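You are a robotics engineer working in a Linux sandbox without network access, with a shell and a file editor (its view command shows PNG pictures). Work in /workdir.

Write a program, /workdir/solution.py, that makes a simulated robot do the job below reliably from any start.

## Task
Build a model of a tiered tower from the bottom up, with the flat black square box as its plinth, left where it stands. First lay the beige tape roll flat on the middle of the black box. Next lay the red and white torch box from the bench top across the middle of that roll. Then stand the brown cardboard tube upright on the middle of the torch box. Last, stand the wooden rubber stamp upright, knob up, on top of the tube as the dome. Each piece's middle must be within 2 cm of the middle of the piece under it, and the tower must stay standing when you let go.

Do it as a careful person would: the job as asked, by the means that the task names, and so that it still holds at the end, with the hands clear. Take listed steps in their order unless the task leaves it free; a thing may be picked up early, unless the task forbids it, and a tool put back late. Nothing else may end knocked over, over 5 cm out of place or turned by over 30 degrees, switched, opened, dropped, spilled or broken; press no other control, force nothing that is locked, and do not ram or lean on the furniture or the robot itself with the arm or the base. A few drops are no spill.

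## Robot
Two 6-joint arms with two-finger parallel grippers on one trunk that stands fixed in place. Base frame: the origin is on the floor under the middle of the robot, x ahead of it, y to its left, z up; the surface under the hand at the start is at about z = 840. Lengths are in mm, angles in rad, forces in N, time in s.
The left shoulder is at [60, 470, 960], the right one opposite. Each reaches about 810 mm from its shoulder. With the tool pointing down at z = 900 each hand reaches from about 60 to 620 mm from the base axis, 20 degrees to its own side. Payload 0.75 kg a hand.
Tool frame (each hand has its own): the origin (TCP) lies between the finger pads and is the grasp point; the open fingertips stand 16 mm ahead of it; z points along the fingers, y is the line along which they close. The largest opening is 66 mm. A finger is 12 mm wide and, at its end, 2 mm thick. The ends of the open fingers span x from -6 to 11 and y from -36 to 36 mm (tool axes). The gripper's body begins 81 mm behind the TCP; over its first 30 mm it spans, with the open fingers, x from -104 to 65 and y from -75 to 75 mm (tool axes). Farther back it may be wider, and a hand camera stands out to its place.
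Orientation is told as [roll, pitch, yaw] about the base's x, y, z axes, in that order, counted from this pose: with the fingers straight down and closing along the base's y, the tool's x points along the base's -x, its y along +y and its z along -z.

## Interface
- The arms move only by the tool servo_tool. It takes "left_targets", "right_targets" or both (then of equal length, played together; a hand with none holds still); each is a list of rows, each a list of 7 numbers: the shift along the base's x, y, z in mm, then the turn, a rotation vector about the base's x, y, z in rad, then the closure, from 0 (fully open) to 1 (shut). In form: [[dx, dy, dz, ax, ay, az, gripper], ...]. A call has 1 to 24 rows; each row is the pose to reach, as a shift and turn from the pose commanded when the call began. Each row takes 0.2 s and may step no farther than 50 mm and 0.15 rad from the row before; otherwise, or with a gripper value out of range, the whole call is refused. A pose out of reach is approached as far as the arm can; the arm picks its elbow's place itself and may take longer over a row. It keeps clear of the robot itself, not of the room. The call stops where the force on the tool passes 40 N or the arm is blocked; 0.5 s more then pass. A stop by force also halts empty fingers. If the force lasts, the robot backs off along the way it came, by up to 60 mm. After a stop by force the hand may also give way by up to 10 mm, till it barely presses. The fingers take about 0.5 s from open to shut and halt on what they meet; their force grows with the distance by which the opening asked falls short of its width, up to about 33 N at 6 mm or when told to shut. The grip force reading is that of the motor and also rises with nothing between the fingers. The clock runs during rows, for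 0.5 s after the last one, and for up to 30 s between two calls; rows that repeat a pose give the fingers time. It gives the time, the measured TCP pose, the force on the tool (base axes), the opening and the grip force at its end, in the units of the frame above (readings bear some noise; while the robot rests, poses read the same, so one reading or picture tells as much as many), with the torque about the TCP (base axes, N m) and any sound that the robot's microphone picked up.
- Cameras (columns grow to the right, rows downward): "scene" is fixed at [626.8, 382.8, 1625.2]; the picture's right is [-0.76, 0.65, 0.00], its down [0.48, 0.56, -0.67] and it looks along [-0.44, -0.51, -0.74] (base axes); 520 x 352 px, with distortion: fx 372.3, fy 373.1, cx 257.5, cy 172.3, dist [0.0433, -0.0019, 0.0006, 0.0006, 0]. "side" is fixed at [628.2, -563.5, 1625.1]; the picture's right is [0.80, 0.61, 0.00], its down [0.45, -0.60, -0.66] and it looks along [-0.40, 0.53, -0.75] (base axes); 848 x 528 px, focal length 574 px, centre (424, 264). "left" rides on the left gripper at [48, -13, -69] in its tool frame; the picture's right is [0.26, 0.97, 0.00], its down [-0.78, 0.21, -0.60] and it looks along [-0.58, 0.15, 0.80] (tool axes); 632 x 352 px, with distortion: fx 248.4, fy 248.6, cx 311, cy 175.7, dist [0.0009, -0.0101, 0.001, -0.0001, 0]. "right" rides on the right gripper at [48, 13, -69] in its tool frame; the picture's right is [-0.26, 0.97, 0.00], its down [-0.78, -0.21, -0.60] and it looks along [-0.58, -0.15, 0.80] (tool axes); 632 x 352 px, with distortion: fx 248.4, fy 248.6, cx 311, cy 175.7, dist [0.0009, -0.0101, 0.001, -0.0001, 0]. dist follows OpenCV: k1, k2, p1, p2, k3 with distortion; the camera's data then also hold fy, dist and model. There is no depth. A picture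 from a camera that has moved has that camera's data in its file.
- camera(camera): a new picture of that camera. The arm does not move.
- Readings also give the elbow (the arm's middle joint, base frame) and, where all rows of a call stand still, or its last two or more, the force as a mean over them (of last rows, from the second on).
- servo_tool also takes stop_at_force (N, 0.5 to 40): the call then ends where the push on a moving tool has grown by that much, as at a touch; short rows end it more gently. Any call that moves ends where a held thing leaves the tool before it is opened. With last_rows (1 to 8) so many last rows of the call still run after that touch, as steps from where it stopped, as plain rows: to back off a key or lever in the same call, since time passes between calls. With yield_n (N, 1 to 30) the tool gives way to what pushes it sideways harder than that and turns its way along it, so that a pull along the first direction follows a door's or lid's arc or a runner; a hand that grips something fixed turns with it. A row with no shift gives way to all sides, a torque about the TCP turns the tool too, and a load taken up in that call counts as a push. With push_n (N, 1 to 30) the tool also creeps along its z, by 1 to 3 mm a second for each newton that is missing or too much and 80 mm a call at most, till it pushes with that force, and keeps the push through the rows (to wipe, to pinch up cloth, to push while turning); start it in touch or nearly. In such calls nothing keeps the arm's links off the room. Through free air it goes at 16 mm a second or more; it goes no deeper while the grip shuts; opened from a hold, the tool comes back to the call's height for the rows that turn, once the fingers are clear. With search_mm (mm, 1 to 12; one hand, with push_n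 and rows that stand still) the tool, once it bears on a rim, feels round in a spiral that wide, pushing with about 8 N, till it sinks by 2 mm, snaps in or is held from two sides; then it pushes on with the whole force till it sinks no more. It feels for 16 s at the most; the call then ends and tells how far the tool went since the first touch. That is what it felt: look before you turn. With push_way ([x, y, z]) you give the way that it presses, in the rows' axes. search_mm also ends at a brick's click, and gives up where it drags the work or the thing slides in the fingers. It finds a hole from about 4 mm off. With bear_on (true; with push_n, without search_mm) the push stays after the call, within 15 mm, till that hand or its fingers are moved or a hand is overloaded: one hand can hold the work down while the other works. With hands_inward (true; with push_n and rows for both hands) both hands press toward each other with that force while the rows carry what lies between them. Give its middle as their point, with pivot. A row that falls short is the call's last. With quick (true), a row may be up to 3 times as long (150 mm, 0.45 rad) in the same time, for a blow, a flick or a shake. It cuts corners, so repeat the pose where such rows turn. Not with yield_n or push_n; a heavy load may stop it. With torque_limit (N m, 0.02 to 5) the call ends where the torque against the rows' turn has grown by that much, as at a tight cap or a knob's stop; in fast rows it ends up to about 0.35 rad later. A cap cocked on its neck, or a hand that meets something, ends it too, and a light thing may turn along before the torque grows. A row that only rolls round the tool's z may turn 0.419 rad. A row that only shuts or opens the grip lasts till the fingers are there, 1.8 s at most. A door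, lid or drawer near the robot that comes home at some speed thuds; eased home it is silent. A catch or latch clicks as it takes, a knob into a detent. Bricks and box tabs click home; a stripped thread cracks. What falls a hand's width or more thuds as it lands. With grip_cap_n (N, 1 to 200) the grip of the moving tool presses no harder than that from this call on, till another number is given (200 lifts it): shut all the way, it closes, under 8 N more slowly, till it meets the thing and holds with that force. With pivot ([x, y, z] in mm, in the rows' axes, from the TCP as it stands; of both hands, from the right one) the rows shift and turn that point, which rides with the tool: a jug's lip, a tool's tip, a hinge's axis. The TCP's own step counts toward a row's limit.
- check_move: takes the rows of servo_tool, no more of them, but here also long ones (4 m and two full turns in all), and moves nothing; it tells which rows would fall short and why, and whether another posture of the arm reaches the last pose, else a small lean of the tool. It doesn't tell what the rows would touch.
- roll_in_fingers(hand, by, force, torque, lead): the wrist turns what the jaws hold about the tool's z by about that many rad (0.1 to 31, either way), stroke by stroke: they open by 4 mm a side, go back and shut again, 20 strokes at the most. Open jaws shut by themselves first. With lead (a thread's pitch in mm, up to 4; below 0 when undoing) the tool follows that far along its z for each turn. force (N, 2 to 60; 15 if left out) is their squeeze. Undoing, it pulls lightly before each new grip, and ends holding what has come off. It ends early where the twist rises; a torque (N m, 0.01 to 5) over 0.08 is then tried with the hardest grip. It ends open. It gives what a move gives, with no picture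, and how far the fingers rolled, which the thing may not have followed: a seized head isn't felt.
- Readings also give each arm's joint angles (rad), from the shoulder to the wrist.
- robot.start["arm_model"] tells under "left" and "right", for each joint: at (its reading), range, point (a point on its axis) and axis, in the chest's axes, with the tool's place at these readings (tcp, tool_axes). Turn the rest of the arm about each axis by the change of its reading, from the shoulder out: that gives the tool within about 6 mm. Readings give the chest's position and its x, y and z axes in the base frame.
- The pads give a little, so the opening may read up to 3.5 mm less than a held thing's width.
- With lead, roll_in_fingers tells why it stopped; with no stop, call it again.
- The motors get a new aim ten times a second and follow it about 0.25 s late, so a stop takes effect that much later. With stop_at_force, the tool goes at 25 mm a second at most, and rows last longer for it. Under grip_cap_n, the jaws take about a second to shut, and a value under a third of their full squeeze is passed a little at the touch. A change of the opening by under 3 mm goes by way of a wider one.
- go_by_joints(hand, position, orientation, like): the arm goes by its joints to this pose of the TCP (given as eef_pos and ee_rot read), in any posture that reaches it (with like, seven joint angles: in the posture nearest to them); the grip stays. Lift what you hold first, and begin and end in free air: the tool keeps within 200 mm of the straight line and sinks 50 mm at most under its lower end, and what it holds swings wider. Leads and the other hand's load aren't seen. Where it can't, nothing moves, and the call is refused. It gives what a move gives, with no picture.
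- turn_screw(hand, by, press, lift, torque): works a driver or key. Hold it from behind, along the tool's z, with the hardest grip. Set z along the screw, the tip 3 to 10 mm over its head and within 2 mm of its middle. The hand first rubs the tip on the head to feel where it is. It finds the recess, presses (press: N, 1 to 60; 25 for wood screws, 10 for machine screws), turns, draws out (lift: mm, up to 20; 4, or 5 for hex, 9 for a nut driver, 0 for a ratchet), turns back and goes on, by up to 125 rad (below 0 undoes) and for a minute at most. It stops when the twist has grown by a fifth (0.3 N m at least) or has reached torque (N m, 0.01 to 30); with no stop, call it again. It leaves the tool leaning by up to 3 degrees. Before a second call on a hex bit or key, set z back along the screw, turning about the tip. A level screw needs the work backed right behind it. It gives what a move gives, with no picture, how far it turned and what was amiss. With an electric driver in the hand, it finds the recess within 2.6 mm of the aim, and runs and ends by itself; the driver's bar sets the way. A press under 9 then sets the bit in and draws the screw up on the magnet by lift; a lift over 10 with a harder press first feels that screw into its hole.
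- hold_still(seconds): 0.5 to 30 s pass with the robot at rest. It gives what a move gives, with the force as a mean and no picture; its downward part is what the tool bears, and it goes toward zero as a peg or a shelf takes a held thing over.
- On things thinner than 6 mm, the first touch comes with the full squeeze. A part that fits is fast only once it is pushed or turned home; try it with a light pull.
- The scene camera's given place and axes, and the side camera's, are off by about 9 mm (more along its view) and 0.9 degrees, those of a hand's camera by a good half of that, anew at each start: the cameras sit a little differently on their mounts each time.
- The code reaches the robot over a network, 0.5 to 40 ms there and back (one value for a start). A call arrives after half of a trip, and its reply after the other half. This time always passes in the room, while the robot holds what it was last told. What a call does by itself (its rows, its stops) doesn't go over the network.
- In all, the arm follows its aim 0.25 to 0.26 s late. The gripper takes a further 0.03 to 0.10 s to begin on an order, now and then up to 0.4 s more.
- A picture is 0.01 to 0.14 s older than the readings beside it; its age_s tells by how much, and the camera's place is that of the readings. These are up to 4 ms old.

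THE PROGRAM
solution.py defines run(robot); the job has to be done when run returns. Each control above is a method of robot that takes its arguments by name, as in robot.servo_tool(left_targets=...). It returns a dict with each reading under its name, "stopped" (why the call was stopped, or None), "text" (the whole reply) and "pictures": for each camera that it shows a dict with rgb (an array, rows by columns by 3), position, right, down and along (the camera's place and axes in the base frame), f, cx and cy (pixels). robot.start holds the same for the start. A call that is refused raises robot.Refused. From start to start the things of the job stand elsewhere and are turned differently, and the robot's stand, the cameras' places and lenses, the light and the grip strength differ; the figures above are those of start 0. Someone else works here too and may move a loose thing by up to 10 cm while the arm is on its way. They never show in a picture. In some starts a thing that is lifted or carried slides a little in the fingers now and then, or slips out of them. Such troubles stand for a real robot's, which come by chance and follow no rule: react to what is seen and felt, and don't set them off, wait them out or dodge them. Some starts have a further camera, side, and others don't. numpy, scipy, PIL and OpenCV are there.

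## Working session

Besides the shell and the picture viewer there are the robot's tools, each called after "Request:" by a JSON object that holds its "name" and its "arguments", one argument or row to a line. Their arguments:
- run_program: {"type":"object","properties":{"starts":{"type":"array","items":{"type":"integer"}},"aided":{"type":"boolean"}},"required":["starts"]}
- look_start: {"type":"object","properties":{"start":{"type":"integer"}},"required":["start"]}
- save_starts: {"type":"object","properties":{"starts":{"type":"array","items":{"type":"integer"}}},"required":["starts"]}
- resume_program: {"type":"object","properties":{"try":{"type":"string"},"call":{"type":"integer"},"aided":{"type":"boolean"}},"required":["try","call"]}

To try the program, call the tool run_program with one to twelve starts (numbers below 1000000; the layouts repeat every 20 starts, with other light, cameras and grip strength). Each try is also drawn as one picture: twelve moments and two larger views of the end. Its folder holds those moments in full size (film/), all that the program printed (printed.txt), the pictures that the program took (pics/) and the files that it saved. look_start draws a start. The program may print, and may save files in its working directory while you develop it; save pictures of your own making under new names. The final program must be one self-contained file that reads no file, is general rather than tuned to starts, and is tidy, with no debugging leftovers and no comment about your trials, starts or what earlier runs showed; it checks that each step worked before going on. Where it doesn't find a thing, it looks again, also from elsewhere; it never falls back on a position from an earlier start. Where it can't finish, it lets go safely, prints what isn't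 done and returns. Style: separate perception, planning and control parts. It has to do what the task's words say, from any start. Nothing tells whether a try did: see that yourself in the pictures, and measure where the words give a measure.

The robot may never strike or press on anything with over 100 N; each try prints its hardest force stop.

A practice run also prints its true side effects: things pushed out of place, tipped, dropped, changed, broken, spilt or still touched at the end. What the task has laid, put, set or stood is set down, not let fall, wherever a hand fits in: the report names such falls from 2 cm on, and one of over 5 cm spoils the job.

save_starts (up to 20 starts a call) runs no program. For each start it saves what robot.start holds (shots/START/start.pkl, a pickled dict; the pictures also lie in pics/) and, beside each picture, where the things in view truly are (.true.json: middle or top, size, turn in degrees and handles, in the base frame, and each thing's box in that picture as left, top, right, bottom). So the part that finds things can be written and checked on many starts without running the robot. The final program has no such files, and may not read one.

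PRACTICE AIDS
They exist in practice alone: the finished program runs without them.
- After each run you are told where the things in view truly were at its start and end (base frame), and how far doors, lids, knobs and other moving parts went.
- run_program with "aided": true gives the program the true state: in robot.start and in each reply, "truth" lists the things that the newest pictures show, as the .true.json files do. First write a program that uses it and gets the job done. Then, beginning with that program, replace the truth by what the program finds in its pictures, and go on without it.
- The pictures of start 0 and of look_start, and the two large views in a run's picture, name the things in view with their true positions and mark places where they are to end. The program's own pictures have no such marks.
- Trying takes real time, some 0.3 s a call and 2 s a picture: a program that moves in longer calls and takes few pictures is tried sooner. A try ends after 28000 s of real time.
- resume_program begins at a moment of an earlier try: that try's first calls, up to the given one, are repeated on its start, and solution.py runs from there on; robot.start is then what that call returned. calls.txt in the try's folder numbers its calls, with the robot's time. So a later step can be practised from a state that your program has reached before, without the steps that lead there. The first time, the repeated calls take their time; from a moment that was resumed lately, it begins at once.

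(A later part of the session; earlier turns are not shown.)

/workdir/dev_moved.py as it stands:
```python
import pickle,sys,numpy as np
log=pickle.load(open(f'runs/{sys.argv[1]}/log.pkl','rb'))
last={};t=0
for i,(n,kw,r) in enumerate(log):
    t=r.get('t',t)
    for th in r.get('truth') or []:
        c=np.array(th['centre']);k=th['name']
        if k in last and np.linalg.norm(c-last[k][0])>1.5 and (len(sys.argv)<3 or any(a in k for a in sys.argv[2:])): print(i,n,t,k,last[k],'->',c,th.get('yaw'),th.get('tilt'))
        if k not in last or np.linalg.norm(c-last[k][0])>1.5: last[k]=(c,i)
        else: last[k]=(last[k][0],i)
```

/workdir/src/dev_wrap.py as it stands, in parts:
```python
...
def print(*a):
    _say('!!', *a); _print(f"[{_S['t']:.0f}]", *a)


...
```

```bash
cd /workdir && cat src/30_perception.py | tail -n +421; cat dev_lib.py; grep -n "torch" runs/011_start224/log.txt | sed -n 1,10p | cut -c1-200
```

```text
        for level, scatter in ((0, 3), (0, 3), (1, 2), (1, 1.5), (1, 1.2), (2, 0.8), (2, 0.5)):
            moved = pixels + (draws @ motion.T).reshape(len(draws), -1, 2)
            found = self.picture.edge_evidence(level, moved, normals).sum(1)
            best = draws[np.argsort(0.15 * (draws ** 2).sum(1) - 3 * found / len(pixels) ** 0.5)[:25]]
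            widths = 1 / np.sqrt(3 * (sizes / scatter) ** 2 + 8)
            draws = np.vstack([best, np.repeat(best, 20, 0)
                               + widths * random.normal(size=(500, len(sizes)))])
        return best[0] @ modes

    def _refine(self, spread):
        """One Gauss-Newton step toward the edges within about spread px."""
        numbers, pixels, normals, depth, motion = self._edges(self.guess, 4)
        if len(pixels) < 8:
            return
        millimetre = self.picture.focal[0] / depth
        offsets, trust = self.picture.nearest_edges(
            pixels, normals, np.hypot(spread, np.minimum(0.35 * millimetre, 1.5)))
        weights = trust / (1.5 ** 2 + (1.2 * millimetre) ** 2)
        slopes = np.einsum("pi,pij->pj", normals, motion)
        self.information = slopes.T @ (slopes * weights[:, None]) + np.eye(len(self.guess))
        self.guess = self.guess + np.linalg.solve(
            self.information, slopes.T @ (weights * offsets) - self.guess)
        for number, body in enumerate(self.bodies):
            own = numbers == number
            self.count[body] = own.sum()
            self.support[body] = (trust[own] > 0.5).sum() / max(own.sum(), self.FEWEST_POINTS)

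    def step(self):
        return self.root @ self.guess

    def surprise(self):
        return self.guess @ self.guess

    def result(self):
        belief = self.belief.copy()
        belief.values = belief.stepped(self.step())
        belief.covariance = self.root @ np.linalg.solve(self.information, self.root.T)
        belief.loose -= set(self.bodies)
        return belief


class Perception:
    """Keeps the belief true to the pictures, and finds pieces whose place is unknown."""
    # Shares of an outline that have to be found in a picture
    WEAK, FAIR, FIRM = 0.6, 0.72, 0.85
    PLAIN_SIGHT = 35        # edge points
    # How far a piece may be off: three shifts and three turns
    SPOTTED = (12, 12, 0.5, 0.004, 0.004, 0.15)
    TUMBLED = (12, 12, 4, 0.08, 0.08, 0.15)
    # What may have become of a free and of a held piece: the odds against, a drop, and a spread
    SHOVED = ((0, 0, np.zeros(6)), (0.07, 0, (7, 7, 0.5, 0.01, 0.01, 0.12)),
              (0.14, 0, (30, 30, 0.5, 0.004, 0.004, 0.2)))
    SLID = ((0, 0, np.zeros(6)),
            *[(0.07, drop, (4, 1, 4, 0.03, 0.08, 0.03)) for drop in (0, 12, 24, 36, 48)],
            (0.14, 10, (10, 2, 10, 0.08, 0.25, 0.08)))
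    BENCH_AREA = ((200, 800), (-640, 640))
    NEARBY = 140

    def __init__(self, arms, readings, pictures):
        self.belief = Belief(arms, readings, pictures)
        self.bench_colours = {}
        self.suspect = set()        # pieces whose believed pose wants a close look
        self.homes = {}             # the spot of the bench where each piece first stood
        self.last_places = {}       # of pieces that were lost
        self.refuted = {piece: [] for piece in TOWER}      # where each was sought in vain

    def absorb(self, pictures, toppled=True):
        """Takes in pictures of one moment. Gives the pieces that a hand's camera has confirmed."""
        witnesses, missed = {piece: set() for piece in TOWER}, set()
        for picture in pictures:
            confirmed, unconfirmed = self._follow(picture)
            missed.update(unconfirmed)
            for piece in confirmed:
                witnesses[piece].add(picture.camera)
        for piece in TOWER:
            if piece not in self.belief.known:
                witnesses[piece] = self._find(pictures, piece, toppled)
                self.suspect.add(piece)
            elif piece in missed and not witnesses[piece]:
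                self.suspect.add(piece)
                if piece not in self.belief.holder:
                    witnesses[piece] = self._find(pictures, piece, toppled, self.belief.middle(piece))
        confirmed = {piece for piece in TOWER if witnesses[piece] & set(HANDS)}
        for support, piece in reversed(list(itertools.pairwise(TOWER))):
            if piece in confirmed and self.belief.stands_on(piece, support, within=20):
                confirmed.add(support)
        self.suspect -= confirmed
        for piece in confirmed - {PLINTH}:
            self.homes.setdefault(piece, np.r_[self.belief.middle(piece)[:2], BENCH_Z])
        return confirmed

    def lose(self, piece, refuted=False):
        """The piece has left the hand or, if refuted, is not where it was believed to be."""
        place = self.last_places[piece] = self.belief.middle(piece)
        self.refuted[piece] = self.refuted[piece] + [place] if refuted else []
        self.belief.forget(piece)

    # ---- following known pieces

    def _follow(self, picture):
        """Gives the pieces that the picture confirms, and those that it should but doesn't show."""
        if self.bench_colours.get(picture.camera) is None:
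            self.bench_colours[picture.camera] = picture.wood_colour()
        picture.bench_colour = self.bench_colours[picture.camera]
        if picture.camera in HANDS and not self.belief.load(picture.camera):
            self._match_together(self.belief, picture, [picture.camera])
        view = View(self.belief, picture)
        counts = {piece: view.count(piece) for piece in self.belief.pieces()}
        in_sight = [piece for piece in counts if counts[piece] >= Match.FEWEST_POINTS]
        steady = [piece for piece in in_sight if piece not in self.belief.loose]
        confirmed = self._match_together(self.belief, picture, steady)
        if not confirmed and len(steady) >= 2:
            wary = self.belief.copy()
            wary.distrust(picture.camera)
            confirmed = self._match_together(wary, picture, steady, fewest=2)
        confirmed += [piece for piece in in_sight
                      if piece not in confirmed and self._track(picture, piece)]
        return confirmed, [piece for piece in in_sight
                           if piece not in confirmed and counts[piece] >= self.PLAIN_SIGHT]

    def _match_together(self, belief, picture, bodies, fewest=1):
        """Matches the bodies at once, leaving out those whose outline isn't clearly there."""
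        while len(bodies) >= fewest:
            match = Match(belief, picture, bodies)
            worst = min(bodies, key=match.support.get)
            if match.support[worst] >= self.FIRM:
                self.belief = match.result()
                return bodies
            bodies = [body for body in bodies if body != worst]
        return []

    def _track(self, picture, piece):
        """Matches one piece, which may have stayed, or have moved a little or a good way."""
        best, best_score = None, 0.0
        for odds, drop, spread in self.SLID if piece in self.belief.holder else self.SHOVED:
            trial = self.belief.copy()
            trial.doubt(piece, spread, drop)
            match = Match(trial, picture, [piece])
            support, trial = match.support[piece], match.result()
            colour = View(trial, picture).colour_match(piece)[1]
            score = support + 0.3 * colour - odds
            enough = (support >= self.FAIR and match.count[piece] >= self.PLAIN_SIGHT if odds
                      else support >= self.WEAK)
            if enough and colour > 0.3 and score > best_score:
                best, best_score = trial, score
            if best_score >= self.FIRM + 0.25:
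                break
        if best is not None:
            self.belief = best
        return best is not None

    # ---- finding pieces

    def _find(self, pictures, piece, toppled, near=None):
        """Searches for the piece, maybe only near a place. Gives the cameras that show it."""
        best, best_score, best_witnesses = self.belief, 0.85, set()
        for picture in pictures:
            for pose in self._candidates(picture, piece, toppled, near):
                score, trial = self._fit(picture, piece, pose, toppled)
                witnesses = {picture.camera}
                for other in pictures if score else ():
                    if other is not picture and View(trial, other).count(piece) >= Match.FEWEST_POINTS:
                        match = Match(trial, other, [piece])
                        score += match.support[piece] - self.FAIR
                        if match.support[piece] >= self.FAIR:
                            trial = match.result()
                            witnesses.add(other.camera)
                if score > best_score:
                    best, best_score, best_witnesses = trial, score, witnesses
        self.belief = best
        return best_witnesses

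    def _fit(self, picture, piece, pose, toppled):
        """How well the picture shows the piece near that pose (0 if not), and the belief then."""
        trial, spread = self.belief.copy(), np.array(self.TUMBLED if toppled else self.SPOTTED)
        trial.put(piece, pose, spread)
        match = Match(trial, picture, [piece])
        if match.support[piece] < self.WEAK:
            return 0.0, trial
        trial.put(piece, pose, spread * [10, 10, 1, 1, 1, 4])
        match = Match(trial, picture, [piece], match.step())
        trial = match.result()
        share, colour = View(trial, picture).colour_match(piece)
        if (match.support[piece] < self.FAIR or match.count[piece] < 30 or colour < 0.45
                or share < 0.5 or not self._may_be(trial, piece, picture)):
            return 0.0, trial
        return match.support[piece] + 0.4 * colour - 0.01 * match.surprise(), trial

    def _may_be(self, belief, piece, picture):
        """It has room there, and no closer look than this has shown that place empty."""
        if picture.camera not in HANDS and any(norm(belief.middle(piece) - place) < 20
                                               for place in self.refuted[piece]):
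            return False
        inside = apply(belief.pose(piece), piece.body)
        return all(other.distance(belief.pose(other), inside).min() > -3
                   for other in belief.pieces() if other is not piece and other not in self.suspect)

    def _spots(self, piece, near):
        """A grid of points on the surfaces where the piece may rest."""
        spacing = 10 if piece is PLINTH else 5
        spots = corners(*[np.arange(*span, spacing) for span in self.BENCH_AREA], [BENCH_Z])
        if near is not None:
            spots = spots[norm(spots[:, :2] - near[:2], axis=1) < self.NEARBY]
        for lower in TOWER[:TOWER.index(piece)]:
            if lower in self.belief.known and lower not in self.belief.holder:
                pose = self.belief.pose(lower)
                level = np.c_[spots[:, :2], np.full(len(spots), lower.middle(pose)[2])]
                spots[lower.hull.distance(apply(inv(pose), level)) < 0, 2] = lower.top(pose)[2]
        return spots

    def _candidates(self, picture, piece, toppled, near):
        """The few poses where the picture has the piece's colours and roughly its outline."""
        def colour_at(pose, spots):
            pixels, depth = picture.project(view.camera, spots[:, None] + apply(pose, piece.body))
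            shown = picture.shows(pixels, depth)
            return ((picture.likeness(piece)[picture.index(pixels)] * shown).sum(1)
                    / np.maximum(shown.sum(1), 0.7 * len(piece.body)))

        if picture.bench_colour is None:
            return []
        belief = self.belief.copy()
        belief.forget(piece)
        view, spots = View(belief, picture), self._spots(piece, near)
        headings = np.arange(0, 2 * np.pi, np.pi / 12)
        rests = [(np.eye(4), headings[:len(headings) // piece.symmetry] if piece.symmetry else [0])]
        rests += [(rest, headings) for rest in piece.toppled if toppled]
        found = []
        for rest, turns in rests:
            tinted = spots[colour_at(rest, spots) > 0.12]
            tinted = tinted[view.visible(tinted + UP * min(piece.height / 2, 30), piece)]
            for heading in turns:
                pose = frame(turn(UP * heading)) @ rest
                colour = colour_at(pose, tinted)
                hopeful, colour = tinted[colour > 0.4], colour[colour > 0.4]
                tiles = np.floor(hopeful / 90) @ [1, 100, 10000]
                for tile in np.unique(tiles):
                    group = hopeful[tiles == tile]
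                    scores = (self._outline_scores(view, piece, pose, group)
                              + 0.3 * colour[tiles == tile])
                    found.append((scores.max(), shifted(pose, group[scores.argmax()])))
        chosen = []
        for _, pose in sorted(found, key=lambda entry: -entry[0]):
            if len(chosen) < 4 and all(norm(piece.middle(pose) - piece.middle(other)) > 18
                                       or abs(pose[:3, 2] @ other[:3, 2]) < 0.7 for other in chosen):
                chosen.append(pose)
        return chosen

    @staticmethod
    def _outline_scores(view, piece, pose, spots):
        middle = spots.mean(0)
        placed = shifted(pose, middle)
        points, tangents = view.outline(piece, 7, placed)
        eye, local = apply(inv(placed), view.eye), apply(inv(placed), points)
        seen = ~np.any([solid.hides(eye, local, -0.8) for solid in piece.solids], axis=0)
        pixels, normals, depth = view.normals(points[seen] + (spots - middle)[:, None], tangents[seen])
        shown = view.picture.shows(pixels, depth)
        evidence = sum(view.picture.edge_evidence(level, pixels, normals) for level in (0, 1)) / 2
        return (evidence * shown).sum(1) / np.maximum(shown.sum(1), 0.7 * seen.sum() + 1)


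import glob,pickle,json,time,sys
for _f in sorted(glob.glob('/workdir/src/[1-6]*.py')): exec(compile(open(_f).read(),_f,'exec'))
from dev_view import mont,pics
np.set_printoptions(precision=2,suppress=True,linewidth=200)
TN={'flat dark box':PLINTH,'beige tape roll':ROLL,'torch box':TORCH,'empty label core':TUBE,'rubber stamp':STAMP}
def setup(st):
    chest=frame_of_axes(st['chest axes'],st['chest position'])
    arms={h:Kinematics(st['arm_model'][h],chest) for h in HANDS}
    P={c:Picture(c,d) for c,d in st['pictures'].items()}
    return arms,P,Perception(arms,{h:Reading.of(st,h,arms[h]) for h in HANDS},P)
def overlay(belief,pic,sc=1,hands=False):
    im=cv2.resize(pic.rgb[:,:,::-1].astype(np.uint8),None,fx=sc,fy=sc,interpolation=cv2.INTER_CUBIC);v=View(belief,pic)
    for b in belief.pieces()+([pic.camera] if pic.camera in HANDS else []):
        X,t=v.outline(b,4);s=v.visible(X,b)
        if not s.any():continue
        u,n,d=v.normals(X[s],t[s]);w=pic.nearest_edges(u,n,np.hypot(.8,np.minimum(.35*pic.focal[0]/d,1.5)))[1]
        for q,ww in zip(u,w):
            x,y=np.rint((q+.5)*sc-.5).astype(int);im[max(y-1,0):y+1,max(x-1,0):x+1]=(0,255,0) if ww>.5 else (0,0,255)
    if hands:
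        g=np.mgrid[4:pic.size[0]-4:4,4:pic.size[1]-4:4].reshape(2,-1).T;X=apply(v.camera,np.c_[(g-pic.centre)/pic.focal,np.ones(len(g))]*1500)
        v.screens=[s for s in v.screens if s[0] in HANDS]
        for x,y in g[~v.visible(X,None)]: im[int(y*sc),int(x*sc)]=(255,255,0)
    return im
def shot_truth(s):
    tr={}
    for f in glob.glob(f'/workdir/shots/{s}/pics/*.true.json'):
        for t in json.load(open(f))['things']:
            if t['name'] in TN: tr[TN[t['name']]]=t
    return tr

def snap(run,n,follow=True):
    """Perception as it was at picture n of a run (after it, with follow)."""
    f=glob.glob(f'/workdir/runs/{run}/st_{n:03d}_*.pkl')[0]
    s,cam,rgb,focal,centre,dist,pose,bc,truth=pickle.load(open(f,'rb'))
    st=pickle.load(open(f'/workdir/runs/{run}/log.pkl','rb'))[0][2]
    chest=frame_of_axes(st['chest axes'],st['chest position'])
    arms={h:Kinematics(st['arm_model'][h],chest) for h in HANDS}
    mk=lambda c:Picture(c,dict(f=focal[0],fy=focal[1],cx=centre[0],cy=centre[1],dist=dist,right=pose[:3,0],down=pose[:3,1],along=pose[:3,2],position=pose[:3,3],rgb=rgb))
    pic=mk(cam);cams=[k[1] for k in s['values'] if isinstance(k,tuple) and k[0]=='camera']
    per=Perception(arms,{h:Reading(*r) for h,r in s['readings'].items()},{c:pic for c in cams})
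    P={p.name:p for p in TOWER};b=per.belief
    b.values={P.get(k,k):v for k,v in s['values'].items()};b.covariance=s['cov'];b.known={P[k] for k in s['known']};b.loose={P[k] for k in s['loose']};b.holder={P[k]:h for k,h in s['holder'].items()}
    per.bench_colours=dict(bc)
    if follow: per._follow(pic)
    return per,pic,{TN[t['name']]:t for t in truth or [] if t['name'] in TN}
5:[   0.0 #0] FIND torch box ['scene'] {'scene'} [ 418.2 -219.5  840. ] lean 0
62:[ 129.1 #56] PLAN torch box right tilt 45 head 90 -> 41 flip False [ 0.3  0.3  2.1  1.1  0.8 -2.1] [ 1.   0.7  1.1 -0.4  0.6  0.4] cpu 4.1
63:[ 129.1 #56] == take torch box
78:[ 165.2 #75] !! Taking stock: the torch box is not seen where it should be.
84:[ 171.5 #78] == inspect torch box
89:[ 177.8 #83] PLAN torch box right tilt 45 head 90 -> 41 flip False [ 0.3  0.3  2.1  1.1  0.8 -2.1] [ 1.   0.7  1.1 -0.4  0.6  0.4] cpu 2.9
90:[ 177.8 #83] == take torch box
105:[ 207.2 #102] !! Taking stock: the torch box is not seen where it should be.
111:[ 213.4 #105] == inspect torch box
116:[ 219.8 #110] PLAN torch box right tilt 45 head 90 -> 41 flip False [ 0.3  0.3  2.1  1.1  0.8 -2.1] [ 1.   0.7  1.1 -0.4  0.6  0.4] cpu 3.4
```

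```bash
cd /workdir && sed -n 55,120p runs/011_start224/log.txt | cut -c1-260; ls runs/011_start224 | grep ov_ | head -60 | tr '\n' ' '
```

```text
[ 121.7 #50] 020_left ok:blac,tape  tape[ 0.8 -0.   1.1] lean 0.1/0 inhand[ 15.9 -44.1  31.6]
[ 121.7 #50] == _let_go tape roll
[ 124.8 #51]   fingers left [14. 19. 25. 46.] -> 45.6 0.0
[ 127.1 #52]   move left by [-21.   18.9  74.8] err [ 1.9 -1.7  3.4] 0.4deg dq [  -4. -149.   -2.   -1.  151.    0.] eq [  2.   5. -19.  -5.   8.   5.] F [-1.8, 0.6, -9.3] op 45.6
[ 128.1 #53]   fingers left [66.] -> 65.5 0.1
[ 129.1 #56] 021_right ok:blac,tape,torc,card,rubb  
[ 129.1 #56] 022_left ok:blac,tape,rubb  
[ 129.1 #56] PLAN torch box right tilt 45 head 90 -> 41 flip False [ 0.3  0.3  2.1  1.1  0.8 -2.1] [ 1.   0.7  1.1 -0.4  0.6  0.4] cpu 4.1
[ 129.1 #56] == take torch box
[ 139.2 #57]   move left by [-147.2  117.    -5.4] err [-1.3 -1.1 13.9] 1.4deg dq [-107. -735. 1069.  437. -521. -646.] eq [ -0. -26. -16.   1.  20.  19.] F [10.9, -6.7, 3.9] op 65.5
[ 140.2 #59] 023_left ok:blac,tape,torc,card  
[ 143.9 #60]   move right by [  10.1 -158.4    5.9] err [-0.8  1.1  9.7] 1.3deg dq [-325. -110.   27.  100.  536.  -91.] eq [  6. -19. -13.  -3.  10.  -1.] F [9.7, 10.3, 1.9] op 65.9
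[ 144.9 #62] 024_right ok:blac,tape,torc,rubb  
[ 152.1 #63]   move right by [100.5 -12.9 -48.1] err [-0.6 -1.2 -7.6] 2.0deg dq [ -592.   224.   100.   883.  -255. -1943.] eq [-6. 25. -1.  3. 12.  4.] F [1.6, 0.4, 7.0] op 65.9
[ 153.2 #64]   move right by [ -0.5   1.6 -42. ] err [-0.6 -0.6  0.9] 0.1deg dq [   6.   68.   76.   67. -115. -153.] eq [-0. -5.  2. -4.  0.  4.] F [3.2, -1.4, 6.7] op 65.9
[ 153.2 #64]   fingers right [66] -> 65.9 0.1
[ 154.2 #66] 025_right ok:blac,tape,torc,card,rubb  rubb[4.2 1.6 0.4]
[ 157.3 #67]   move right by [  1.8  21.2 -20.1] err [-0.3 -0.1 -0.5] 0.2deg dq [ 58.  60.   4.  62. -73. -38.] eq [ 1. -1.  3.  1. -5. -2.] F [0.8, 0.1, 5.7] op 65.9
[ 158.3 #69] 026_right ok:blac,tape,torc,rubb  
[ 161.5 #70]   move right by [  0.2  19.7 -18.2] err [-0.9 -0.1 -1.1] 0.1deg dq [ 55.  57.  -5.  55. -59. -29.] eq [ 0.  1.  4.  3. -2. -5.] F [-10.1, -4.4, 3.7] op 65.9
[ 162.5 #72] 027_right ok:blac,tape,torc  
[ 164.2 #73]   move right by [  0.4  15.2 -14.1] err [-1.3 -0.9 -0.5] 0.3deg dq [ 42.  46.  -9.  45. -45. -26.] eq [-2. -1.  5.  1.  1. -0.] F [-11.2, -5.1, 4.5] op 65.9
[ 165.2 #75] 028_right ok:  
[ 165.2 #75] !! Taking stock: the torch box is not seen where it should be.
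[ 165.2 #75] == make_safe 
[ 166.4 #76]   fingers left [66.] -> 65.5 0.1
[ 168.7 #77]   move right by [  1.  -57.3  56. ] err [1.5 2.8 4.5] 0.8deg dq [-162. -164.   -2. -168.  188.  100.] eq [ 7. -6. -9. -0.  1.  2.] F [-0.7, 0.9, -10.9] op 65.9
[ 171.5 #78]   move right by [  0.8  -3.2 118.5] err [ 1.8 -0.7 -0.5] 0.2deg dq [  -7. -173. -225. -137.  267.  344.] eq [-3.  6. -5.  1.  1.  0.] F [1.3, 1.4, -8.8] op 65.9
[ 171.5 #78]   fingers right [66.] -> 65.9 0.1
[ 171.5 #78] == inspect torch box
[ 176.8 #79]   move right by [-102.3   15.1  -34.5] err [ 1.1 -0.3  4.4] 1.2deg dq [ 593. -118.   69. -812.   77. 1743.] eq [  7.   3. -17. -15.  20.  -4.] F [11.0, 9.5, 1.2] op 65.9
[ 177.8 #83] 029_right ok:blac,tape,torc,rubb  
[ 177.8 #83] 030_scene ok:blac,tape,torc,card,rubb  
[ 177.8 #83] 031_side ok:blac,tape,torc,card,rubb  
[ 177.8 #83] PLAN torch box right tilt 45 head 90 -> 41 flip False [ 0.3  0.3  2.1  1.1  0.8 -2.1] [ 1.   0.7  1.1 -0.4  0.6  0.4] cpu 2.9
[ 177.8 #83] == take torch box
[ 184.5 #84]   move left by [  3.4  -0.3 -16.5] err [-0.3  0.6 -6.9] 0.9deg dq [  2.  41.   6.  -8. -18. -16.] eq [ -2.  13.   6.   6.  -3. -15.] F [1.7, -0.6, 7.4] op 65.5
[ 185.5 #86] 032_left ok:blac,tape,torc,card  
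[ 187.8 #87]   move right by [ 0.   1.9 -4.6] err [-0.   1.7 -4.2] 0.8deg dq [ -7.   3.  12.  18. -22.   7.] eq [ 7. 15. -2. -4.  0.  7.] F [-0.5, 2.0, 7.3] op 65.9
[ 188.8 #89] 033_right ok:blac,tape,torc,rubb  
[ 195.4 #90]   move right by [ 99.6 -15.4 -33.7] err [-1.4 -1.  -3.4] 2.0deg dq [ -594.   185.    93.   879.  -243. -1951.] eq [-10.  19.  -4.  11.  26.  -4.] F [0.6, 1.1, 5.4] op 65.9
[ 196.6 #91]   move right by [  0.3   1.3 -46.2] err [-1.  -1.4  1.3] 0.4deg dq [  10.   73.   79.   59. -129. -146.] eq [-5. -4.  3.  1.  7. -9.] F [2.4, -1.5, 6.2] op 65.9
[ 196.6 #91]   fingers right [66] -> 65.9 0.0
[ 197.6 #93] 034_right ok:blac,tape,torc,card,rubb  
[ 200.3 #94]   move right by [  1.4  22.4 -21.4] err [-0.7  0.2 -1.3] 0.2deg dq [ 66.  60.   3.  54. -81. -24.] eq [ 1.  3.  2.  1. -1. -2.] F [-6.6, -3.1, 3.7] op 65.9
[ 201.4 #96] 035_right ok:blac,tape,torc,rubb  
[ 203.5 #97]   move right by [  0.2  19.5 -18.2] err [-1.1 -0.5 -0.5] 0.2deg dq [ 55.  55.  -2.  57. -64. -33.] eq [ 0. -2.  4. -3. -1.  1.] F [-9.3, -3.5, 4.0] op 65.9
[ 204.5 #99] 036_right ok:blac,tape,torc  
[ 206.2 #100]   move right by [  1.   15.9 -14.5] err [-0.4 -0.1 -1.4] 0.4deg dq [ 42.  50. -11.  51. -44. -31.] eq [ 2.  2. -0. -6. -3.  8.] F [-10.4, -4.5, 3.7] op 65.9
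[ 207.2 #102] 037_right ok:  
[ 207.2 #102] !! Taking stock: the torch box is not seen where it should be.
[ 207.2 #102] == make_safe 
[ 208.3 #103]   fingers left [66.] -> 65.5 0.1
[ 210.7 #104]   move right by [  0.4 -57.1  56.2] err [1.4 1.9 4.3] 0.9deg dq [-160. -166.    1. -169.  186.  101.] eq [ 1. -6. -3. 11.  2. -8.] F [-1.2, 1.9, -10.3] op 65.9
[ 213.4 #105]   move right by [  0.9  -2.4 119.9] err [ 2.6 -0.6  0.2] 0.3deg dq [  -1. -174. -233. -154.  269.  358.] eq [-2.  6. -7. -1. -1. -5.] F [0.2, 0.2, -8.9] op 65.9
[ 213.4 #105]   fingers right [66.] -> 65.9 0.0
[ 213.4 #105] == inspect torch box
[ 218.8 #106]   move right by [-104.4   13.8  -35.3] err [0.6 0.1 3.9] 1.2deg dq [ 587. -118.   74. -806.   89. 1743.] eq [  9.   7. -20. -15.  25.   3.] F [10.5, 8.5, 1.5] op 65.9
[ 219.8 #110] 038_right ok:blac,tape,torc,rubb  
[ 219.8 #110] 039_scene ok:blac,tape,torc,card,rubb  
[ 219.8 #110] 040_side ok:blac,tape,torc,card,rubb  
[ 219.8 #110] PLAN torch box right tilt 45 head 90 -> 41 flip False [ 0.3  0.3  2.1  1.1  0.8 -2.1] [ 1.   0.7  1.1 -0.4  0.6  0.4] cpu 3.4
[ 219.8 #110] == take torch box
[ 226.3 #111]   move left by [ 1.6 -0.9 11.4] err [-0.4  1.   5.1] 0.8deg dq [ -3. -20. -11.   4.   5.   9.] eq [ -5. -14.  -0.   8.   6.  -2.] F [-0.2, -1.1, -9.0] op 65.5
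[ 227.4 #113] 041_left ok:blac,tape,torc,card  
[ 229.7 #114]   move right by [-0.   0.8 -3.9] err [-0.5  1.1  1. ] 0.3deg dq [ -9.  -4.  17.  17. -26.  -1.] eq [ 4. -2. -1.  0. -1.  6.] F [10.1, 10.9, 3.5] op 65.9
ov_001_scene.jpg ov_002_side.jpg ov_003_left.jpg ov_004_right.jpg ov_005_right.jpg ov_006_left.jpg ov_007_left.jpg ov_008_right.jpg ov_009_left.jpg ov_010_left.jpg ov_011_left.jpg ov_012_left.jpg ov_013_left.jpg ov_014_left.jpg ov_015_right.jpg ov_016_left.jpg ov_017_right.jpg ov_018_left.jpg ov_019_right.jpg ov_020_left.jpg ov_021_right.jpg ov_022_left.jpg ov_023_left.jpg ov_024_right.jpg ov_025_right.jpg ov_026_right.jpg ov_027_right.jpg ov_028_right.jpg ov_029_right.jpg ov_030_scene.jpg ov_031_side.jpg ov_032_left.jpg ov_033_right.jpg ov_034_right.jpg ov_035_right.jpg ov_036_right.jpg ov_037_right.jpg ov_038_right.jpg ov_039_scene.jpg ov_040_side.jpg ov_041_left.jpg ov_042_right.jpg ov_043_right.jpg ov_044_right.jpg ov_045_right.jpg ov_046_right.jpg ov_047_right.jpg ov_048_scene.jpg ov_049_side.jpg ov_050_left.jpg ov_051_right.jpg ov_052_right.jpg ov_053_right.jpg ov_054_right.jpg ov_055_right.jpg ov_056_right.jpg ov_057_scene.jpg ov_058_side.jpg ov_059_left.jpg ov_060_right.jpg 
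```

```bash
cd /workdir && python -c "
import cv2,numpy as np
ims=[cv2.imread(f'runs/011_start224/ov_{n:03d}_right.jpg') for n in (25,26,27,28)]
print([i.shape for i in ims])
cv2.imwrite('v/m.png',np.vstack([np.hstack(ims[:2]),np.hstack(ims[2:])]))"
```

```text
[(352, 632, 3), (352, 632, 3), (352, 632, 3), (352, 632, 3)]
```

View /workdir/v/m.png

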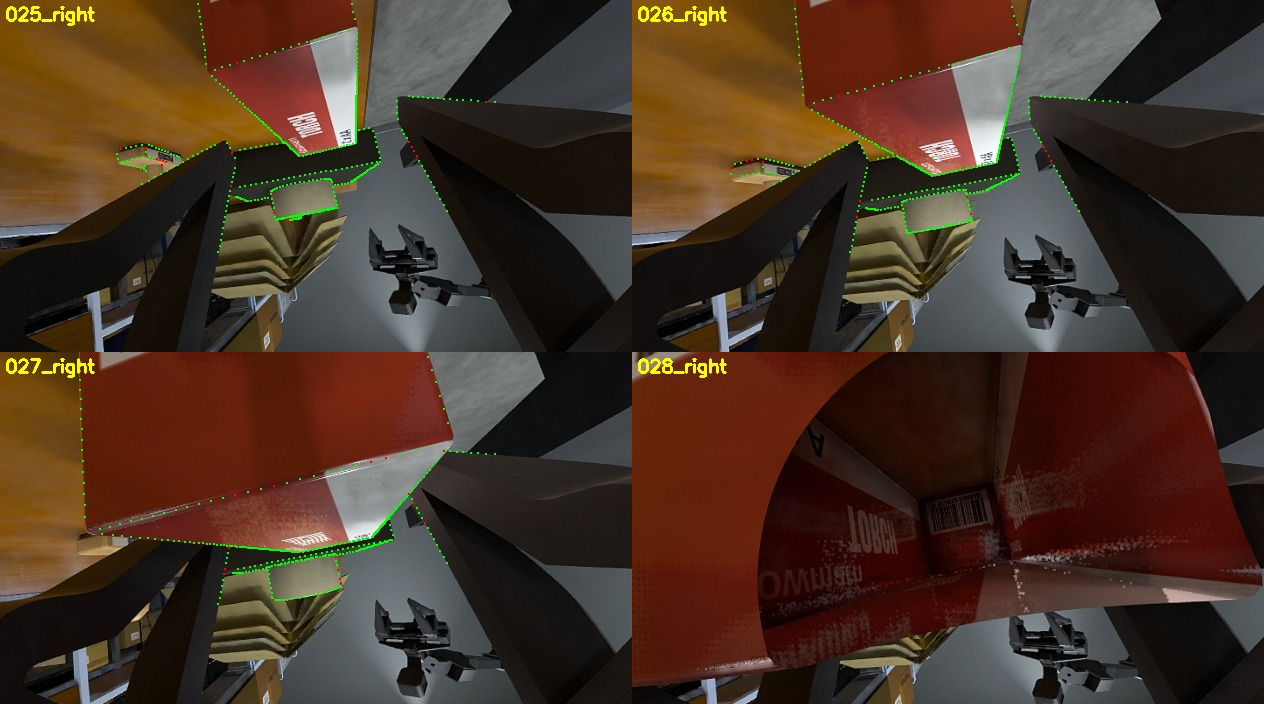

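```bash
cd /workdir && cat src/20_models.py; grep -h "PLAN torch" runs/0{09,10,11}_*/log.txt | awk '{for(i=1;i<=NF;i++) if($i=="tilt") print $(i-1),$(i+1),$(i+3),$(i+5)}' | sort | uniq -c
```

```text
# ======================================================================================
# Models of the pieces and of the robot
# ======================================================================================

@dataclass
class Hold:
    """Where the fingers take a piece, in its frame."""
    contacts: dict         # points for the middle of the pads, each with its cost
    width: float           # of the piece there
    opening: float         # of the fingers as they come and go
    tilt: float            # of the tool, as it suits the piece best
    headings: int          # of the tool, so many in a full turn
    force: float           # N of squeeze that hold it without crushing it
    slide: float           # that it may slide in the fingers and still be safe to carry


@dataclass(eq=False)
class Piece:
    """A piece of the tower. Its frame is at the middle of its foot, with z up."""
    name: str
    solids: list
    height: float
    body: np.ndarray       # points inside it
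    colours: list          # ranges of (hue, paleness, lightness), see Picture.likeness
    symmetry: int          # it looks the same so many times in a turn about z; 0 if round
    hold: Hold = None
    toppled: tuple = ()    # its poses on a surface at z = 0 when it has fallen over
    reversible: bool = True     # it may be used upside down

    def distance(self, pose, points):
        local = apply(inv(pose), points)
        return np.min([solid.distance(local) for solid in self.solids], axis=0)

    def middle(self, pose):
        return apply(pose, UP * self.height / 2)

    def top(self, pose):
        return apply(pose, UP * self.height)

    def upside_down(self, pose):
        return pose @ frame(turn([0, np.pi, 0]), UP * self.height)

    def skin(self):
        return skin(lambda points: self.distance(np.eye(4), points),
                    (-112, -112, 0), (112, 112, self.height), 7)

    def hull(self):
        return Convex(self.skin)


def lying(axis, angle, foot_height, length):
    rotation = turn(np.array(axis) * angle)
    return frame(rotation, UP * foot_height - rotation[:, 2] * [1, 1, 0] * length / 2)


PLINTH = Piece(
    "black box", [Block(199, 219, 0, 49.5)], height=50, symmetry=2,
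    body=corners(np.linspace(-88, 88, 5), np.linspace(-98, 98, 5), [46]),
    colours=[((0.18, 0.6), (0.5, 1.05), (-4, -0.3))])
ROLL = Piece(
    "tape roll", [Ring(52.5, 38, 47.5)], height=48, symmetry=0,
    body=np.vstack([circle(45, 45, 16), circle(45, 20, 8)]),
    colours=[((0.18, 0.55), (0.58, 1.0), (-0.45, 1.2))],
    hold=Hold({(0, side, z): cost for side in (-45, 45) for z, cost in ((27, 0), (32, 1), (36, 4))},
              width=15, opening=46, tilt=0.4, headings=24, force=24, slide=11),
    toppled=(lying((0, 1, 0), np.pi / 2, 52.5, 48),))
TORCH = Piece(
    "torch box", [Block(140, 50, 0, 50)], height=50, symmetry=2,
    body=corners(np.linspace(-60, 60, 5), (-17, 0, 17), (18, 44)),
    colours=[((-3, -0.25), (0.05, 0.85), (-2.2, 0.3)), ((0.15, 0.6), (0.85, 1.2), (0.6, 1.6))],
    hold=Hold({(0, 0, 25): 0, (0, 0, 33): 3, (-30, 0, 28): 8, (30, 0, 28): 8},
              width=50, opening=66, tilt=0.45, headings=2, force=18, slide=16),
    toppled=(lying((0, 1, 0), np.pi / 2, 70, 50),))
TUBE = Piece(
    "cardboard tube", [Ring(16.5, 13.1, 104)], height=104, symmetry=0,
    body=np.vstack([circle(10, z, 4) for z in np.linspace(10, 96, 6)]),
    colours=[((-0.15, 0.24), (0.4, 0.75), (-1.1, 0.5))],
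    hold=Hold({(0, 0, 62): 0, (0, 0, 78): 4},
              width=33, opening=58, tilt=0.7, headings=24, force=12, slide=22),
    toppled=(lying((0, 1, 0), np.pi / 2, 16.5, 104),))
STAMP = Piece(
    "rubber stamp",
    [Block(61, 30.5, 2.3, 15.1),
     Lathe([(15.5, 8.2), (28, 7.1), (37, 7.1), (45, 9.7), (53, 14.5), (61, 15.8), (70, 14.6),
            (77.5, 7.3), (78, 0)])], height=78, symmetry=2,
    body=np.vstack([corners((-24, -8, 8, 24), (-9, 9), [12]), circle(9, 56, 5), circle(9, 68, 5),
                    corners([0], [0], (26, 38, 48))]),
    colours=[((-0.02, 0.32), (0.42, 0.75), (-0.5, 0.9))],
    hold=Hold({(0, 0, 60): 0},
              width=32, opening=56, tilt=0.8, headings=24, force=16, slide=10),
    toppled=(lying((1, 0, 0), np.pi / 2, 15.8, 78), lying((0, 1, 0), 1.89, 34, 78)),
    reversible=False)
TOWER = (PLINTH, ROLL, TORCH, TUBE, STAMP)

FULL_OPENING = 66.0
PAD = np.array([3.0, 0.0, 3.0])      # the middle of the pads in the tool frame
# One finger in the tool's axes, with y counted outward from its inner face.
FINGER_EDGES = (((9.5, 0, 14.7), (0, -0.3, 14.1)),
                ((-1, 0, 11.3), (-13, 3.3, -22)),
                ((10, 2.8, 12.3), (15.9, 14.8, -16.5)))
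FINGER_PARTS = (np.vstack([corners((-0.5, 10), (0, 2.3), [15]),
                           corners((-15, 18.5), (2, 19), [-27])]),
                np.vstack([corners((-14, 18), (2, 19), [-22]),
                           corners((-22, 31), (2, 40), (-38, -81))]))
FINGERS = {side: [Convex(part * [1, side, 1]) for part in FINGER_PARTS] for side in (-1, 1)}
HAND_BODY = (Convex(corners((-30, 40), (-75, 75), (-111, -81))),
             Convex(corners((-104, -30), (-32, 32), (-135, -81))),
             Convex(corners((-38, 38), (-36, 36), (-225, -111))))
CAMERA_HOUSING = Convex(corners((42, 66), (-30, 30), (-111, -66)))
LINK = Convex(corners((-35, 35), (-35, 35), (-20, 320)))


def hand_parts(opening):
    """The hand's convex parts, each with its pose in the tool frame."""
    fingers = [(part, frame(position=(0, side * opening / 2, 0)))
               for side in (-1, 1) for part in FINGERS[side]]
    return fingers + [(part, np.eye(4)) for part in HAND_BODY]


class Kinematics:
    """Poses from joint angles and back, for an arm whose last three axes meet in a point."""
    JOINTS = [0, 1, 3, 4, 5, 6]
    WRIST_BEND = 4

    def __init__(self, model, chest):
        pick = self.JOINTS
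        self.axes = unit(np.array(model["axis"])[pick]) @ chest[:3, :3].T
        self.points = apply(chest, np.array(model["point"])[pick])
        self.limits = np.array(model["range"])[pick]
        self.tool = chest @ frame_of_axes(model["tool_axes"], model["tcp"])
        self.zero = np.array(model["at"])[pick]
        straight = self.zero * [1, 1, 1, 0, 0, 0]
        self.tool, self.axes, self.points = self.chain(straight)
        self.zero = straight
        self.shoulder, self.elbow, self.wrist = self.points[[1, 2, 4]]
        self.wrist_in_tool = apply(inv(self.tool), self.wrist)
        self.upper_arm = norm(self.elbow - self.shoulder)
        self.forearm = norm(self.wrist - self.elbow)

    def chain(self, joints):
        """The tool's pose, and every joint's axis and a point on it."""
        motion, axes, points = np.eye(4), [], []
        for axis, point, angle in zip(self.axes, self.points, joints - self.zero):
            axes.append(motion[:3, :3] @ axis)
            points.append(apply(motion, point))
            rotation = turn(axis * angle)
            motion = motion @ frame(rotation, point - rotation @ point)
        return motion @ self.tool, np.array(axes), np.array(points)

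    def pose(self, joints):
        return self.chain(joints)[0]

    def heading(self, point):
        return np.arctan2(point[1] - self.shoulder[1], point[0] - self.shoulder[0])

    def slack(self, pose):
        """How much farther the wrist could stretch at this pose."""
        stretch = norm(apply(pose, self.wrist_in_tool) - self.shoulder)
        return self.upper_arm + self.forearm - stretch

    def joints(self, pose):
        """The posture with the elbow up and the wrist bent forward, or None."""
        def angle_about(axis, start, end):
            start, end = start - axis * (axis @ start), end - axis * (axis @ end)
            return np.arctan2(np.linalg.det([axis, start, end]), start @ end)

        if self.slack(pose) < 1:
            return None
        a, b = self.upper_arm, self.forearm
        goal = apply(pose, self.wrist_in_tool) - self.shoulder
        upper, lower = self.elbow - self.shoulder, self.wrist - self.elbow
        swing = angle_about(self.axes[0], upper + lower, goal)
        bent = angle_about(self.axes[2], upper, lower)
        bend = np.arccos(np.clip((goal @ goal - a * a - b * b) / (2 * a * b), -1, 1))
        elbow = np.sign(bent) * bend - bent
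        swung, folded = turn(self.axes[0] * swing), turn(self.axes[2] * elbow)
        lift = angle_about(self.axes[1], upper + folded @ lower, swung.T @ goal)
        rest = (swung @ turn(self.axes[1] * lift) @ folded).T @ pose[:3, :3] @ self.tool[:3, :3].T
        roll_axis, bend_axis, spin_axis = self.axes[3:]
        pointing = rest @ spin_axis
        wrist = np.arccos(np.clip(pointing @ spin_axis, -1, 1))
        roll = angle_about(roll_axis, turn(bend_axis * wrist) @ spin_axis, pointing)
        rest = (turn(roll_axis * roll) @ turn(bend_axis * wrist)).T @ rest
        spin = angle_about(spin_axis, bend_axis, rest @ bend_axis)
        joints = self.zero + [swing, lift, elbow, roll, wrist, spin]
        if (joints < self.limits[:, 0] + 0.08).any() or (joints > self.limits[:, 1] - 0.08).any():
            return None
        return joints

    def links(self, joints):
        """The poses of the upper arm and of the forearm, with z along them."""
        _, axes, points = self.chain(joints)
        poses = []
        for start, end in (points[[1, 2]], points[[2, 4]]):
            along = unit(end - start)
            poses.append(frame_of_axes([np.cross(axes[1], along), axes[1], along], start))
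        return poses


@dataclass
class Reading:
    """What the motors of one arm tell."""
    joints: np.ndarray
    opening: float

    @classmethod
    def of(cls, reply, hand, arm):
        """The tool's pose is told more finely than the joints, so these are worked out from it."""
        rotation = Rotation.from_euler("xyz", reply[hand + "_ee_rot"]).as_matrix() @ facing(0, 0)
        told = np.array(reply[hand + "_joint angles"])[arm.JOINTS]
        joints = arm.joints(frame(rotation, reply[hand + "_eef_pos"]))
        agree = joints is not None and abs(joints - told).max() < 0.05
        return cls(joints if agree else told, reply[hand + "_opening"])


      1 left 35 -90 -48
      1 right 10 90 33
      2 right 10 90 47
      1 right 15 90 77
      1 right 20 89 40
      1 right 20 89 52
      1 right 20 91 63
      1 right 25 -84 40
      1 right 25 90 24
      1 right 25 90 51
      4 right 25 90 52
      1 right 25 90 53
      1 right 25 90 63
      2 right 25 90 64
      2 right 30 -89 28
      1 right 30 89 47
      2 right 30 89 50
      1 right 30 90 27
      1 right 30 90 39
      2 right 30 90 46
      1 right 30 90 47
      1 right 30 90 58
      1 right 30 90 75
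      1 right 30 91 47
      1 right 30 93 39
      1 right 30 93 50
      1 right 35 90 54
      1 right 35 90 55
      1 right 35 90 63
      2 right 40 90 52
      1 right 40 91 67
     24 right 45 90 41
```

```bash
cd /workdir && grep -v "move \|fingers " runs/011_start227/log.txt | awk '{t=$2+0; if($1=="[") t=$2+0; else t=substr($1,2)+0; if (t>85 && t<200) print}' | cut -c1-220; python dev_moved.py 011_start227 torch 2>&1 | head -20
```

```text
[  94.0 #45] 020_left ok:blac,tape,card  torc[-170.4 -197.4    0.7]
[  99.5 #48] 021_right ok: MISSED:torc torc[-170.4 -197.4    0.7]
[  99.5 #48] FIND torch box ['right'] set()  
[ 106.2 #51] 022_right ok: MISSED:torc torc[-170.4 -197.4    0.7]
[ 106.2 #51] FIND torch box ['right'] set()  
[ 106.2 #51] !! Taking stock: the torch box is not seen where it should be.
[ 106.2 #51] == make_safe 
[ 113.2 #54] == inspect torch box
[ 119.3 #59] 023_right ok: MISSED:torc torc[-170.4 -197.4    0.7]
[ 119.3 #59] 024_scene ok:blac,tape,card,rubb MISSED:torc torc[-170.2 -197.4    0.7]
[ 119.3 #59] 025_side ok:blac,tape,card,rubb MISSED:torc torc[-170.3 -197.3    0.7]
[ 119.3 #59] FIND torch box ['right', 'scene', 'side'] set()  
[ 144.2 #67] 026_right ok: MISSED:torc torc[-170.3 -197.3    0.7]
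[ 144.2 #67] 027_scene ok:blac,tape,card,rubb MISSED:torc torc[-170.2 -197.3    0.7]
[ 144.2 #67] 028_side ok:blac,tape,card,rubb MISSED:torc torc[-170.3 -197.3    0.7]
[ 144.2 #67] FIND torch box ['right', 'scene', 'side'] set()  
[ 161.1 #69] !! Taking stock: the torch box is not where it was.
[ 161.1 #69] == make_safe 
[ 162.1 #70] == search torch box
[ 163.1 #75] 029_scene ok:blac,tape,card,rubb  
[ 163.1 #75] 030_side ok:blac,tape,card,rubb  
[ 163.1 #75] 031_left ok:blac,tape,card  
[ 163.1 #75] 032_right ok:blac,tape,rubb  
[ 163.1 #75] FIND torch box ['scene', 'side', 'left', 'right'] {'side', 'scene', 'right'} [ 386.9 -309.7  840.1] lean 6
[ 163.1 #75] PLAN torch box right tilt 30 head 90 -> 75 flip False [ 0.2  0.2  2.1  0.7  1.  -1.8] [ 0.8  0.6  1.1  0.3  1.  -0.6] cpu 4.9
[ 163.1 #75] == take torch box
[ 190.2 #78] 033_left ok:blac,tape,card  
[ 194.2 #81] 034_right ok:blac,torc  
94 servo_tool 212.4 torch box (array([ 392., -308.,  865.]), 93) -> [ 390. -308.  865.] -90.0 0
95 servo_tool 213.9 torch box (array([ 390., -308.,  865.]), 94) -> [ 390. -309.  903.] -90.0 0
98 servo_tool 218.2 torch box (array([ 390., -309.,  903.]), 97) -> [ 392. -308.  954.] -90.0 1
99 servo_tool 221.3 torch box (array([ 392., -308.,  954.]), 98) -> [ 395.  -51. 1060.] -104.0 1
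100 servo_tool 222.9 torch box (array([ 395.,  -51., 1060.]), 99) -> [432.  -2. 996.] -105.0 2
104 servo_tool 226.2 torch box (array([432.,  -2., 996.]), 103) -> [434.  -2. 975.] -105.0 0
108 servo_tool 230.1 torch box (array([434.,  -2., 975.]), 107) -> [432.   1. 963.] -105.0 0
```

```bash
cd /workdir && awk '{t=$2+0; if($1=="[") t=$2+0; else t=substr($1,2)+0; if (t>120 && t<175) print}' runs/011_start236/log.txt | cut -c1-180; echo; awk '{t=$2+0; if($1=="[") t=$2+0; else t=substr($1,2)+0; if (t>120 && t<160) print}' runs/011_start234/log.txt | cut -c1-180
```

```text
[ 120.2 #59]   move right by [  0.6  10.7 -18.3] err [-1.5 -0.4  0.3] 0.3deg dq [ 23.  45.   4.  30. -47. -22.] eq [ 1. -6.  8. -2. -5.  6.] F [1.0, -0.4, 6.2] op 65.8
[ 121.2 #61] 025_right ok:blac,tape,torc,rubb  
[ 125.0 #62]   fingers right [55 48  0] -> 49.6 15.4
[ 126.6 #63]   move right by [-0.2  0.3 35.1] err [1.9 1.2 1.5] 0.5deg dq [ -0. -65. -37. -44.  81.  75.] eq [  0.   5. -12.   0.   8.  -4.] F [-1.7, 0.1, -10.9] op 49.6
[ 127.6 #65] 026_right ok:tape,torc,card  torc[-1.5 -0.6  1.4] lean 0.3/0 inhand[14.5 -0.4 23.1]
[ 127.6 #65] == stand torch box
[ 138.8 #66] !! Taking stock: the right hand was stopped: stopped in row 8 (right hand): the held thing left the tool; the commanded pose is now the measured one.
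[ 138.8 #66] == make_safe 
[ 139.8 #67]   fingers left [66.] -> 66.2 0.1
[ 141.0 #68]   fingers right [66.] -> 66.0 0.2
[ 141.0 #68] == search torch box
[ 144.9 #69]   move left by [  7.  224.8 171.9] err [-0.  -1.1 -0.6] 0.6deg dq [-531. -198. -503.  133. 1122. -185.] eq [-1. -1.  3.  6. -4. -8.] F [1.2, -3.3, -6.8] op 66.2
[ 149.4 #70]   move right by [-76.8 -39.7 117.2] err [-0.8  1.4 -2.8] 0.3deg dq [ 247. -261. -204. -524.  325. 1443.] eq [ 9. -3. 13. -6. -9.  5.] F [1.5, -0.6, -9.2] op 66.0
[ 150.4 #75] 027_scene ok:blac,tape,card,rubb  
[ 150.4 #75] 028_side ok:blac,tape,card,rubb  
[ 150.4 #75] 029_left ok:blac,card  
[ 150.4 #75] 030_right ok:blac,rubb  
[ 150.4 #75] FIND torch box ['scene', 'side', 'left', 'right'] {'side', 'scene', 'right'} [ 432.3 -275.7  840.6] lean 3
[ 150.4 #75] PLAN torch box right tilt 30 head 91 -> 47 flip False [ 0.2  0.3  1.9  0.7  0.9 -1.7] [0.8 0.6 1.1 0.  0.9 0. ] cpu 3.6
[ 150.4 #75] == take torch box

[ 121.8 #63]   fingers right [55 48  0] -> 49.8 16.4
[ 123.6 #64]   move right by [-0.3  0.3 35.4] err [1.5 1.2 0.2] 0.3deg dq [  0. -83. -36. -80.  79. 119.] eq [ 5.  2. -5. -5. -6.  8.] F [-1.2, 0.2, -12.4] op 49.8
[ 124.6 #66] 026_right ok:tape,torc,card  torc[-0.7 -1.8  0.3] lean 0.4/0 inhand[15.  -0.3 23.4]
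[ 124.6 #66] == stand torch box
[ 132.2 #70] 027_left ok:blac,tape,card  torc[-29.2 -31.2 190.5] lean 1.6/0 inhand[15.  -0.3 23.4]
[ 132.2 #70] 028_right ok: MISSED:torc torc[-29.2 -31.2 190.5] lean 1.6/0 inhand[15.  -0.3 23.4]
[ 132.2 #70] !! Taking stock: the torch box has slipped out.
[ 132.2 #70] == make_safe 
[ 135.0 #71]   fingers left [66.] -> 65.8 0.1
[ 136.2 #72]   fingers right [66.] -> 65.7 0.1
[ 136.2 #72] == search torch box
[ 139.9 #73]   move left by [ 55.  160.9 172.1] err [ 5.4 -3.1 -8.7] 1.6deg dq [-534.   61. -769.  156. 1137. -231.] eq [-2. 27.  2.  5. -3. -9.] F [-9.2, 3.0, -11.5] op 65.8
[ 144.4 #74]   move right by [ -8.5 -53.7 122.7] err [ 0.1  1.  -5.3] 0.5deg dq [ 215.  -49. -487. -644.  409. 1512.] eq [  2.   1.  17.   1. -10.   2.] F [1.5, -1.1, -9.8] op 65.7
[ 145.5 #79] 029_scene ok:blac,card  
[ 145.5 #79] 030_side ok:blac,tape,card,rubb  
[ 145.5 #79] 031_left ok:blac,tape,card  
[ 145.5 #79] 032_right ok:blac,tape,rubb  
[ 145.5 #79] FIND torch box ['scene', 'side', 'left', 'right'] {'right', 'side'} [ 365.7 -253.1  839. ] lean 1
[ 145.5 #79] PLAN torch box right tilt 40 head 91 -> 67 flip False [ 0.3  0.2  2.2  1.   0.8 -2.1] [ 0.9  0.6  1.2  0.3  0.7 -0.4] cpu 3.4
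[ 145.5 #79] == take torch box
```

```bash
cd /workdir && grep -v "move \|fingers " runs/011_start227/log.txt | head -14 | cut -c1-220; python -c "
import cv2,numpy as np
ims=[cv2.resize(cv2.imread(f'runs/011_start227/ov_{n}.jpg'),(632,400)) for n in ('001_scene','002_side','004_right','005_right')]
cv2.imwrite('v/m.png',np.vstack([np.hstack(ims[:2]),np.hstack(ims[2:])]))" || ls runs/011_start227 | head -20
```

```text
[   0.0 #0] FAULT None
[   0.0 #0] 001_scene ok:  
[   0.0 #0] FIND black box ['scene'] {'scene'} [437.7  -0.3 840. ] lean 0
[   0.0 #0] FIND tape roll ['scene'] {'scene'} [354.9 211.9 840. ] lean 0
[   0.0 #0] FIND torch box ['scene'] set()  
[   0.0 #0] FIND cardboard tube ['scene'] {'scene'} [501.7 151.2 840. ] lean 0
[   0.0 #0] FIND rubber stamp ['scene'] {'scene'} [ 409.3 -157.   840. ] lean 0
[   0.0 #0] 002_side ok:blac,tape,card,rubb  
[   0.0 #0] FIND torch box ['side'] set()  
[   0.0 #0] 003_left ok:blac,tape,card  
[   0.0 #0] FIND torch box ['left'] set()  
[   0.0 #0] 004_right ok:blac,tape,rubb  
[   0.0 #0] FIND torch box ['right'] {'right'} [ 220.5 -510.1  840. ] lean 0
[   0.0 #0] PLAN tape roll left tilt 20 head -50 -> -88 flip False [ 0.8  0.1  2.1  0.   0.6 -0.1] [ 0.9  0.6  1.1  0.2  1.1 -0.7] cpu 29.6
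```

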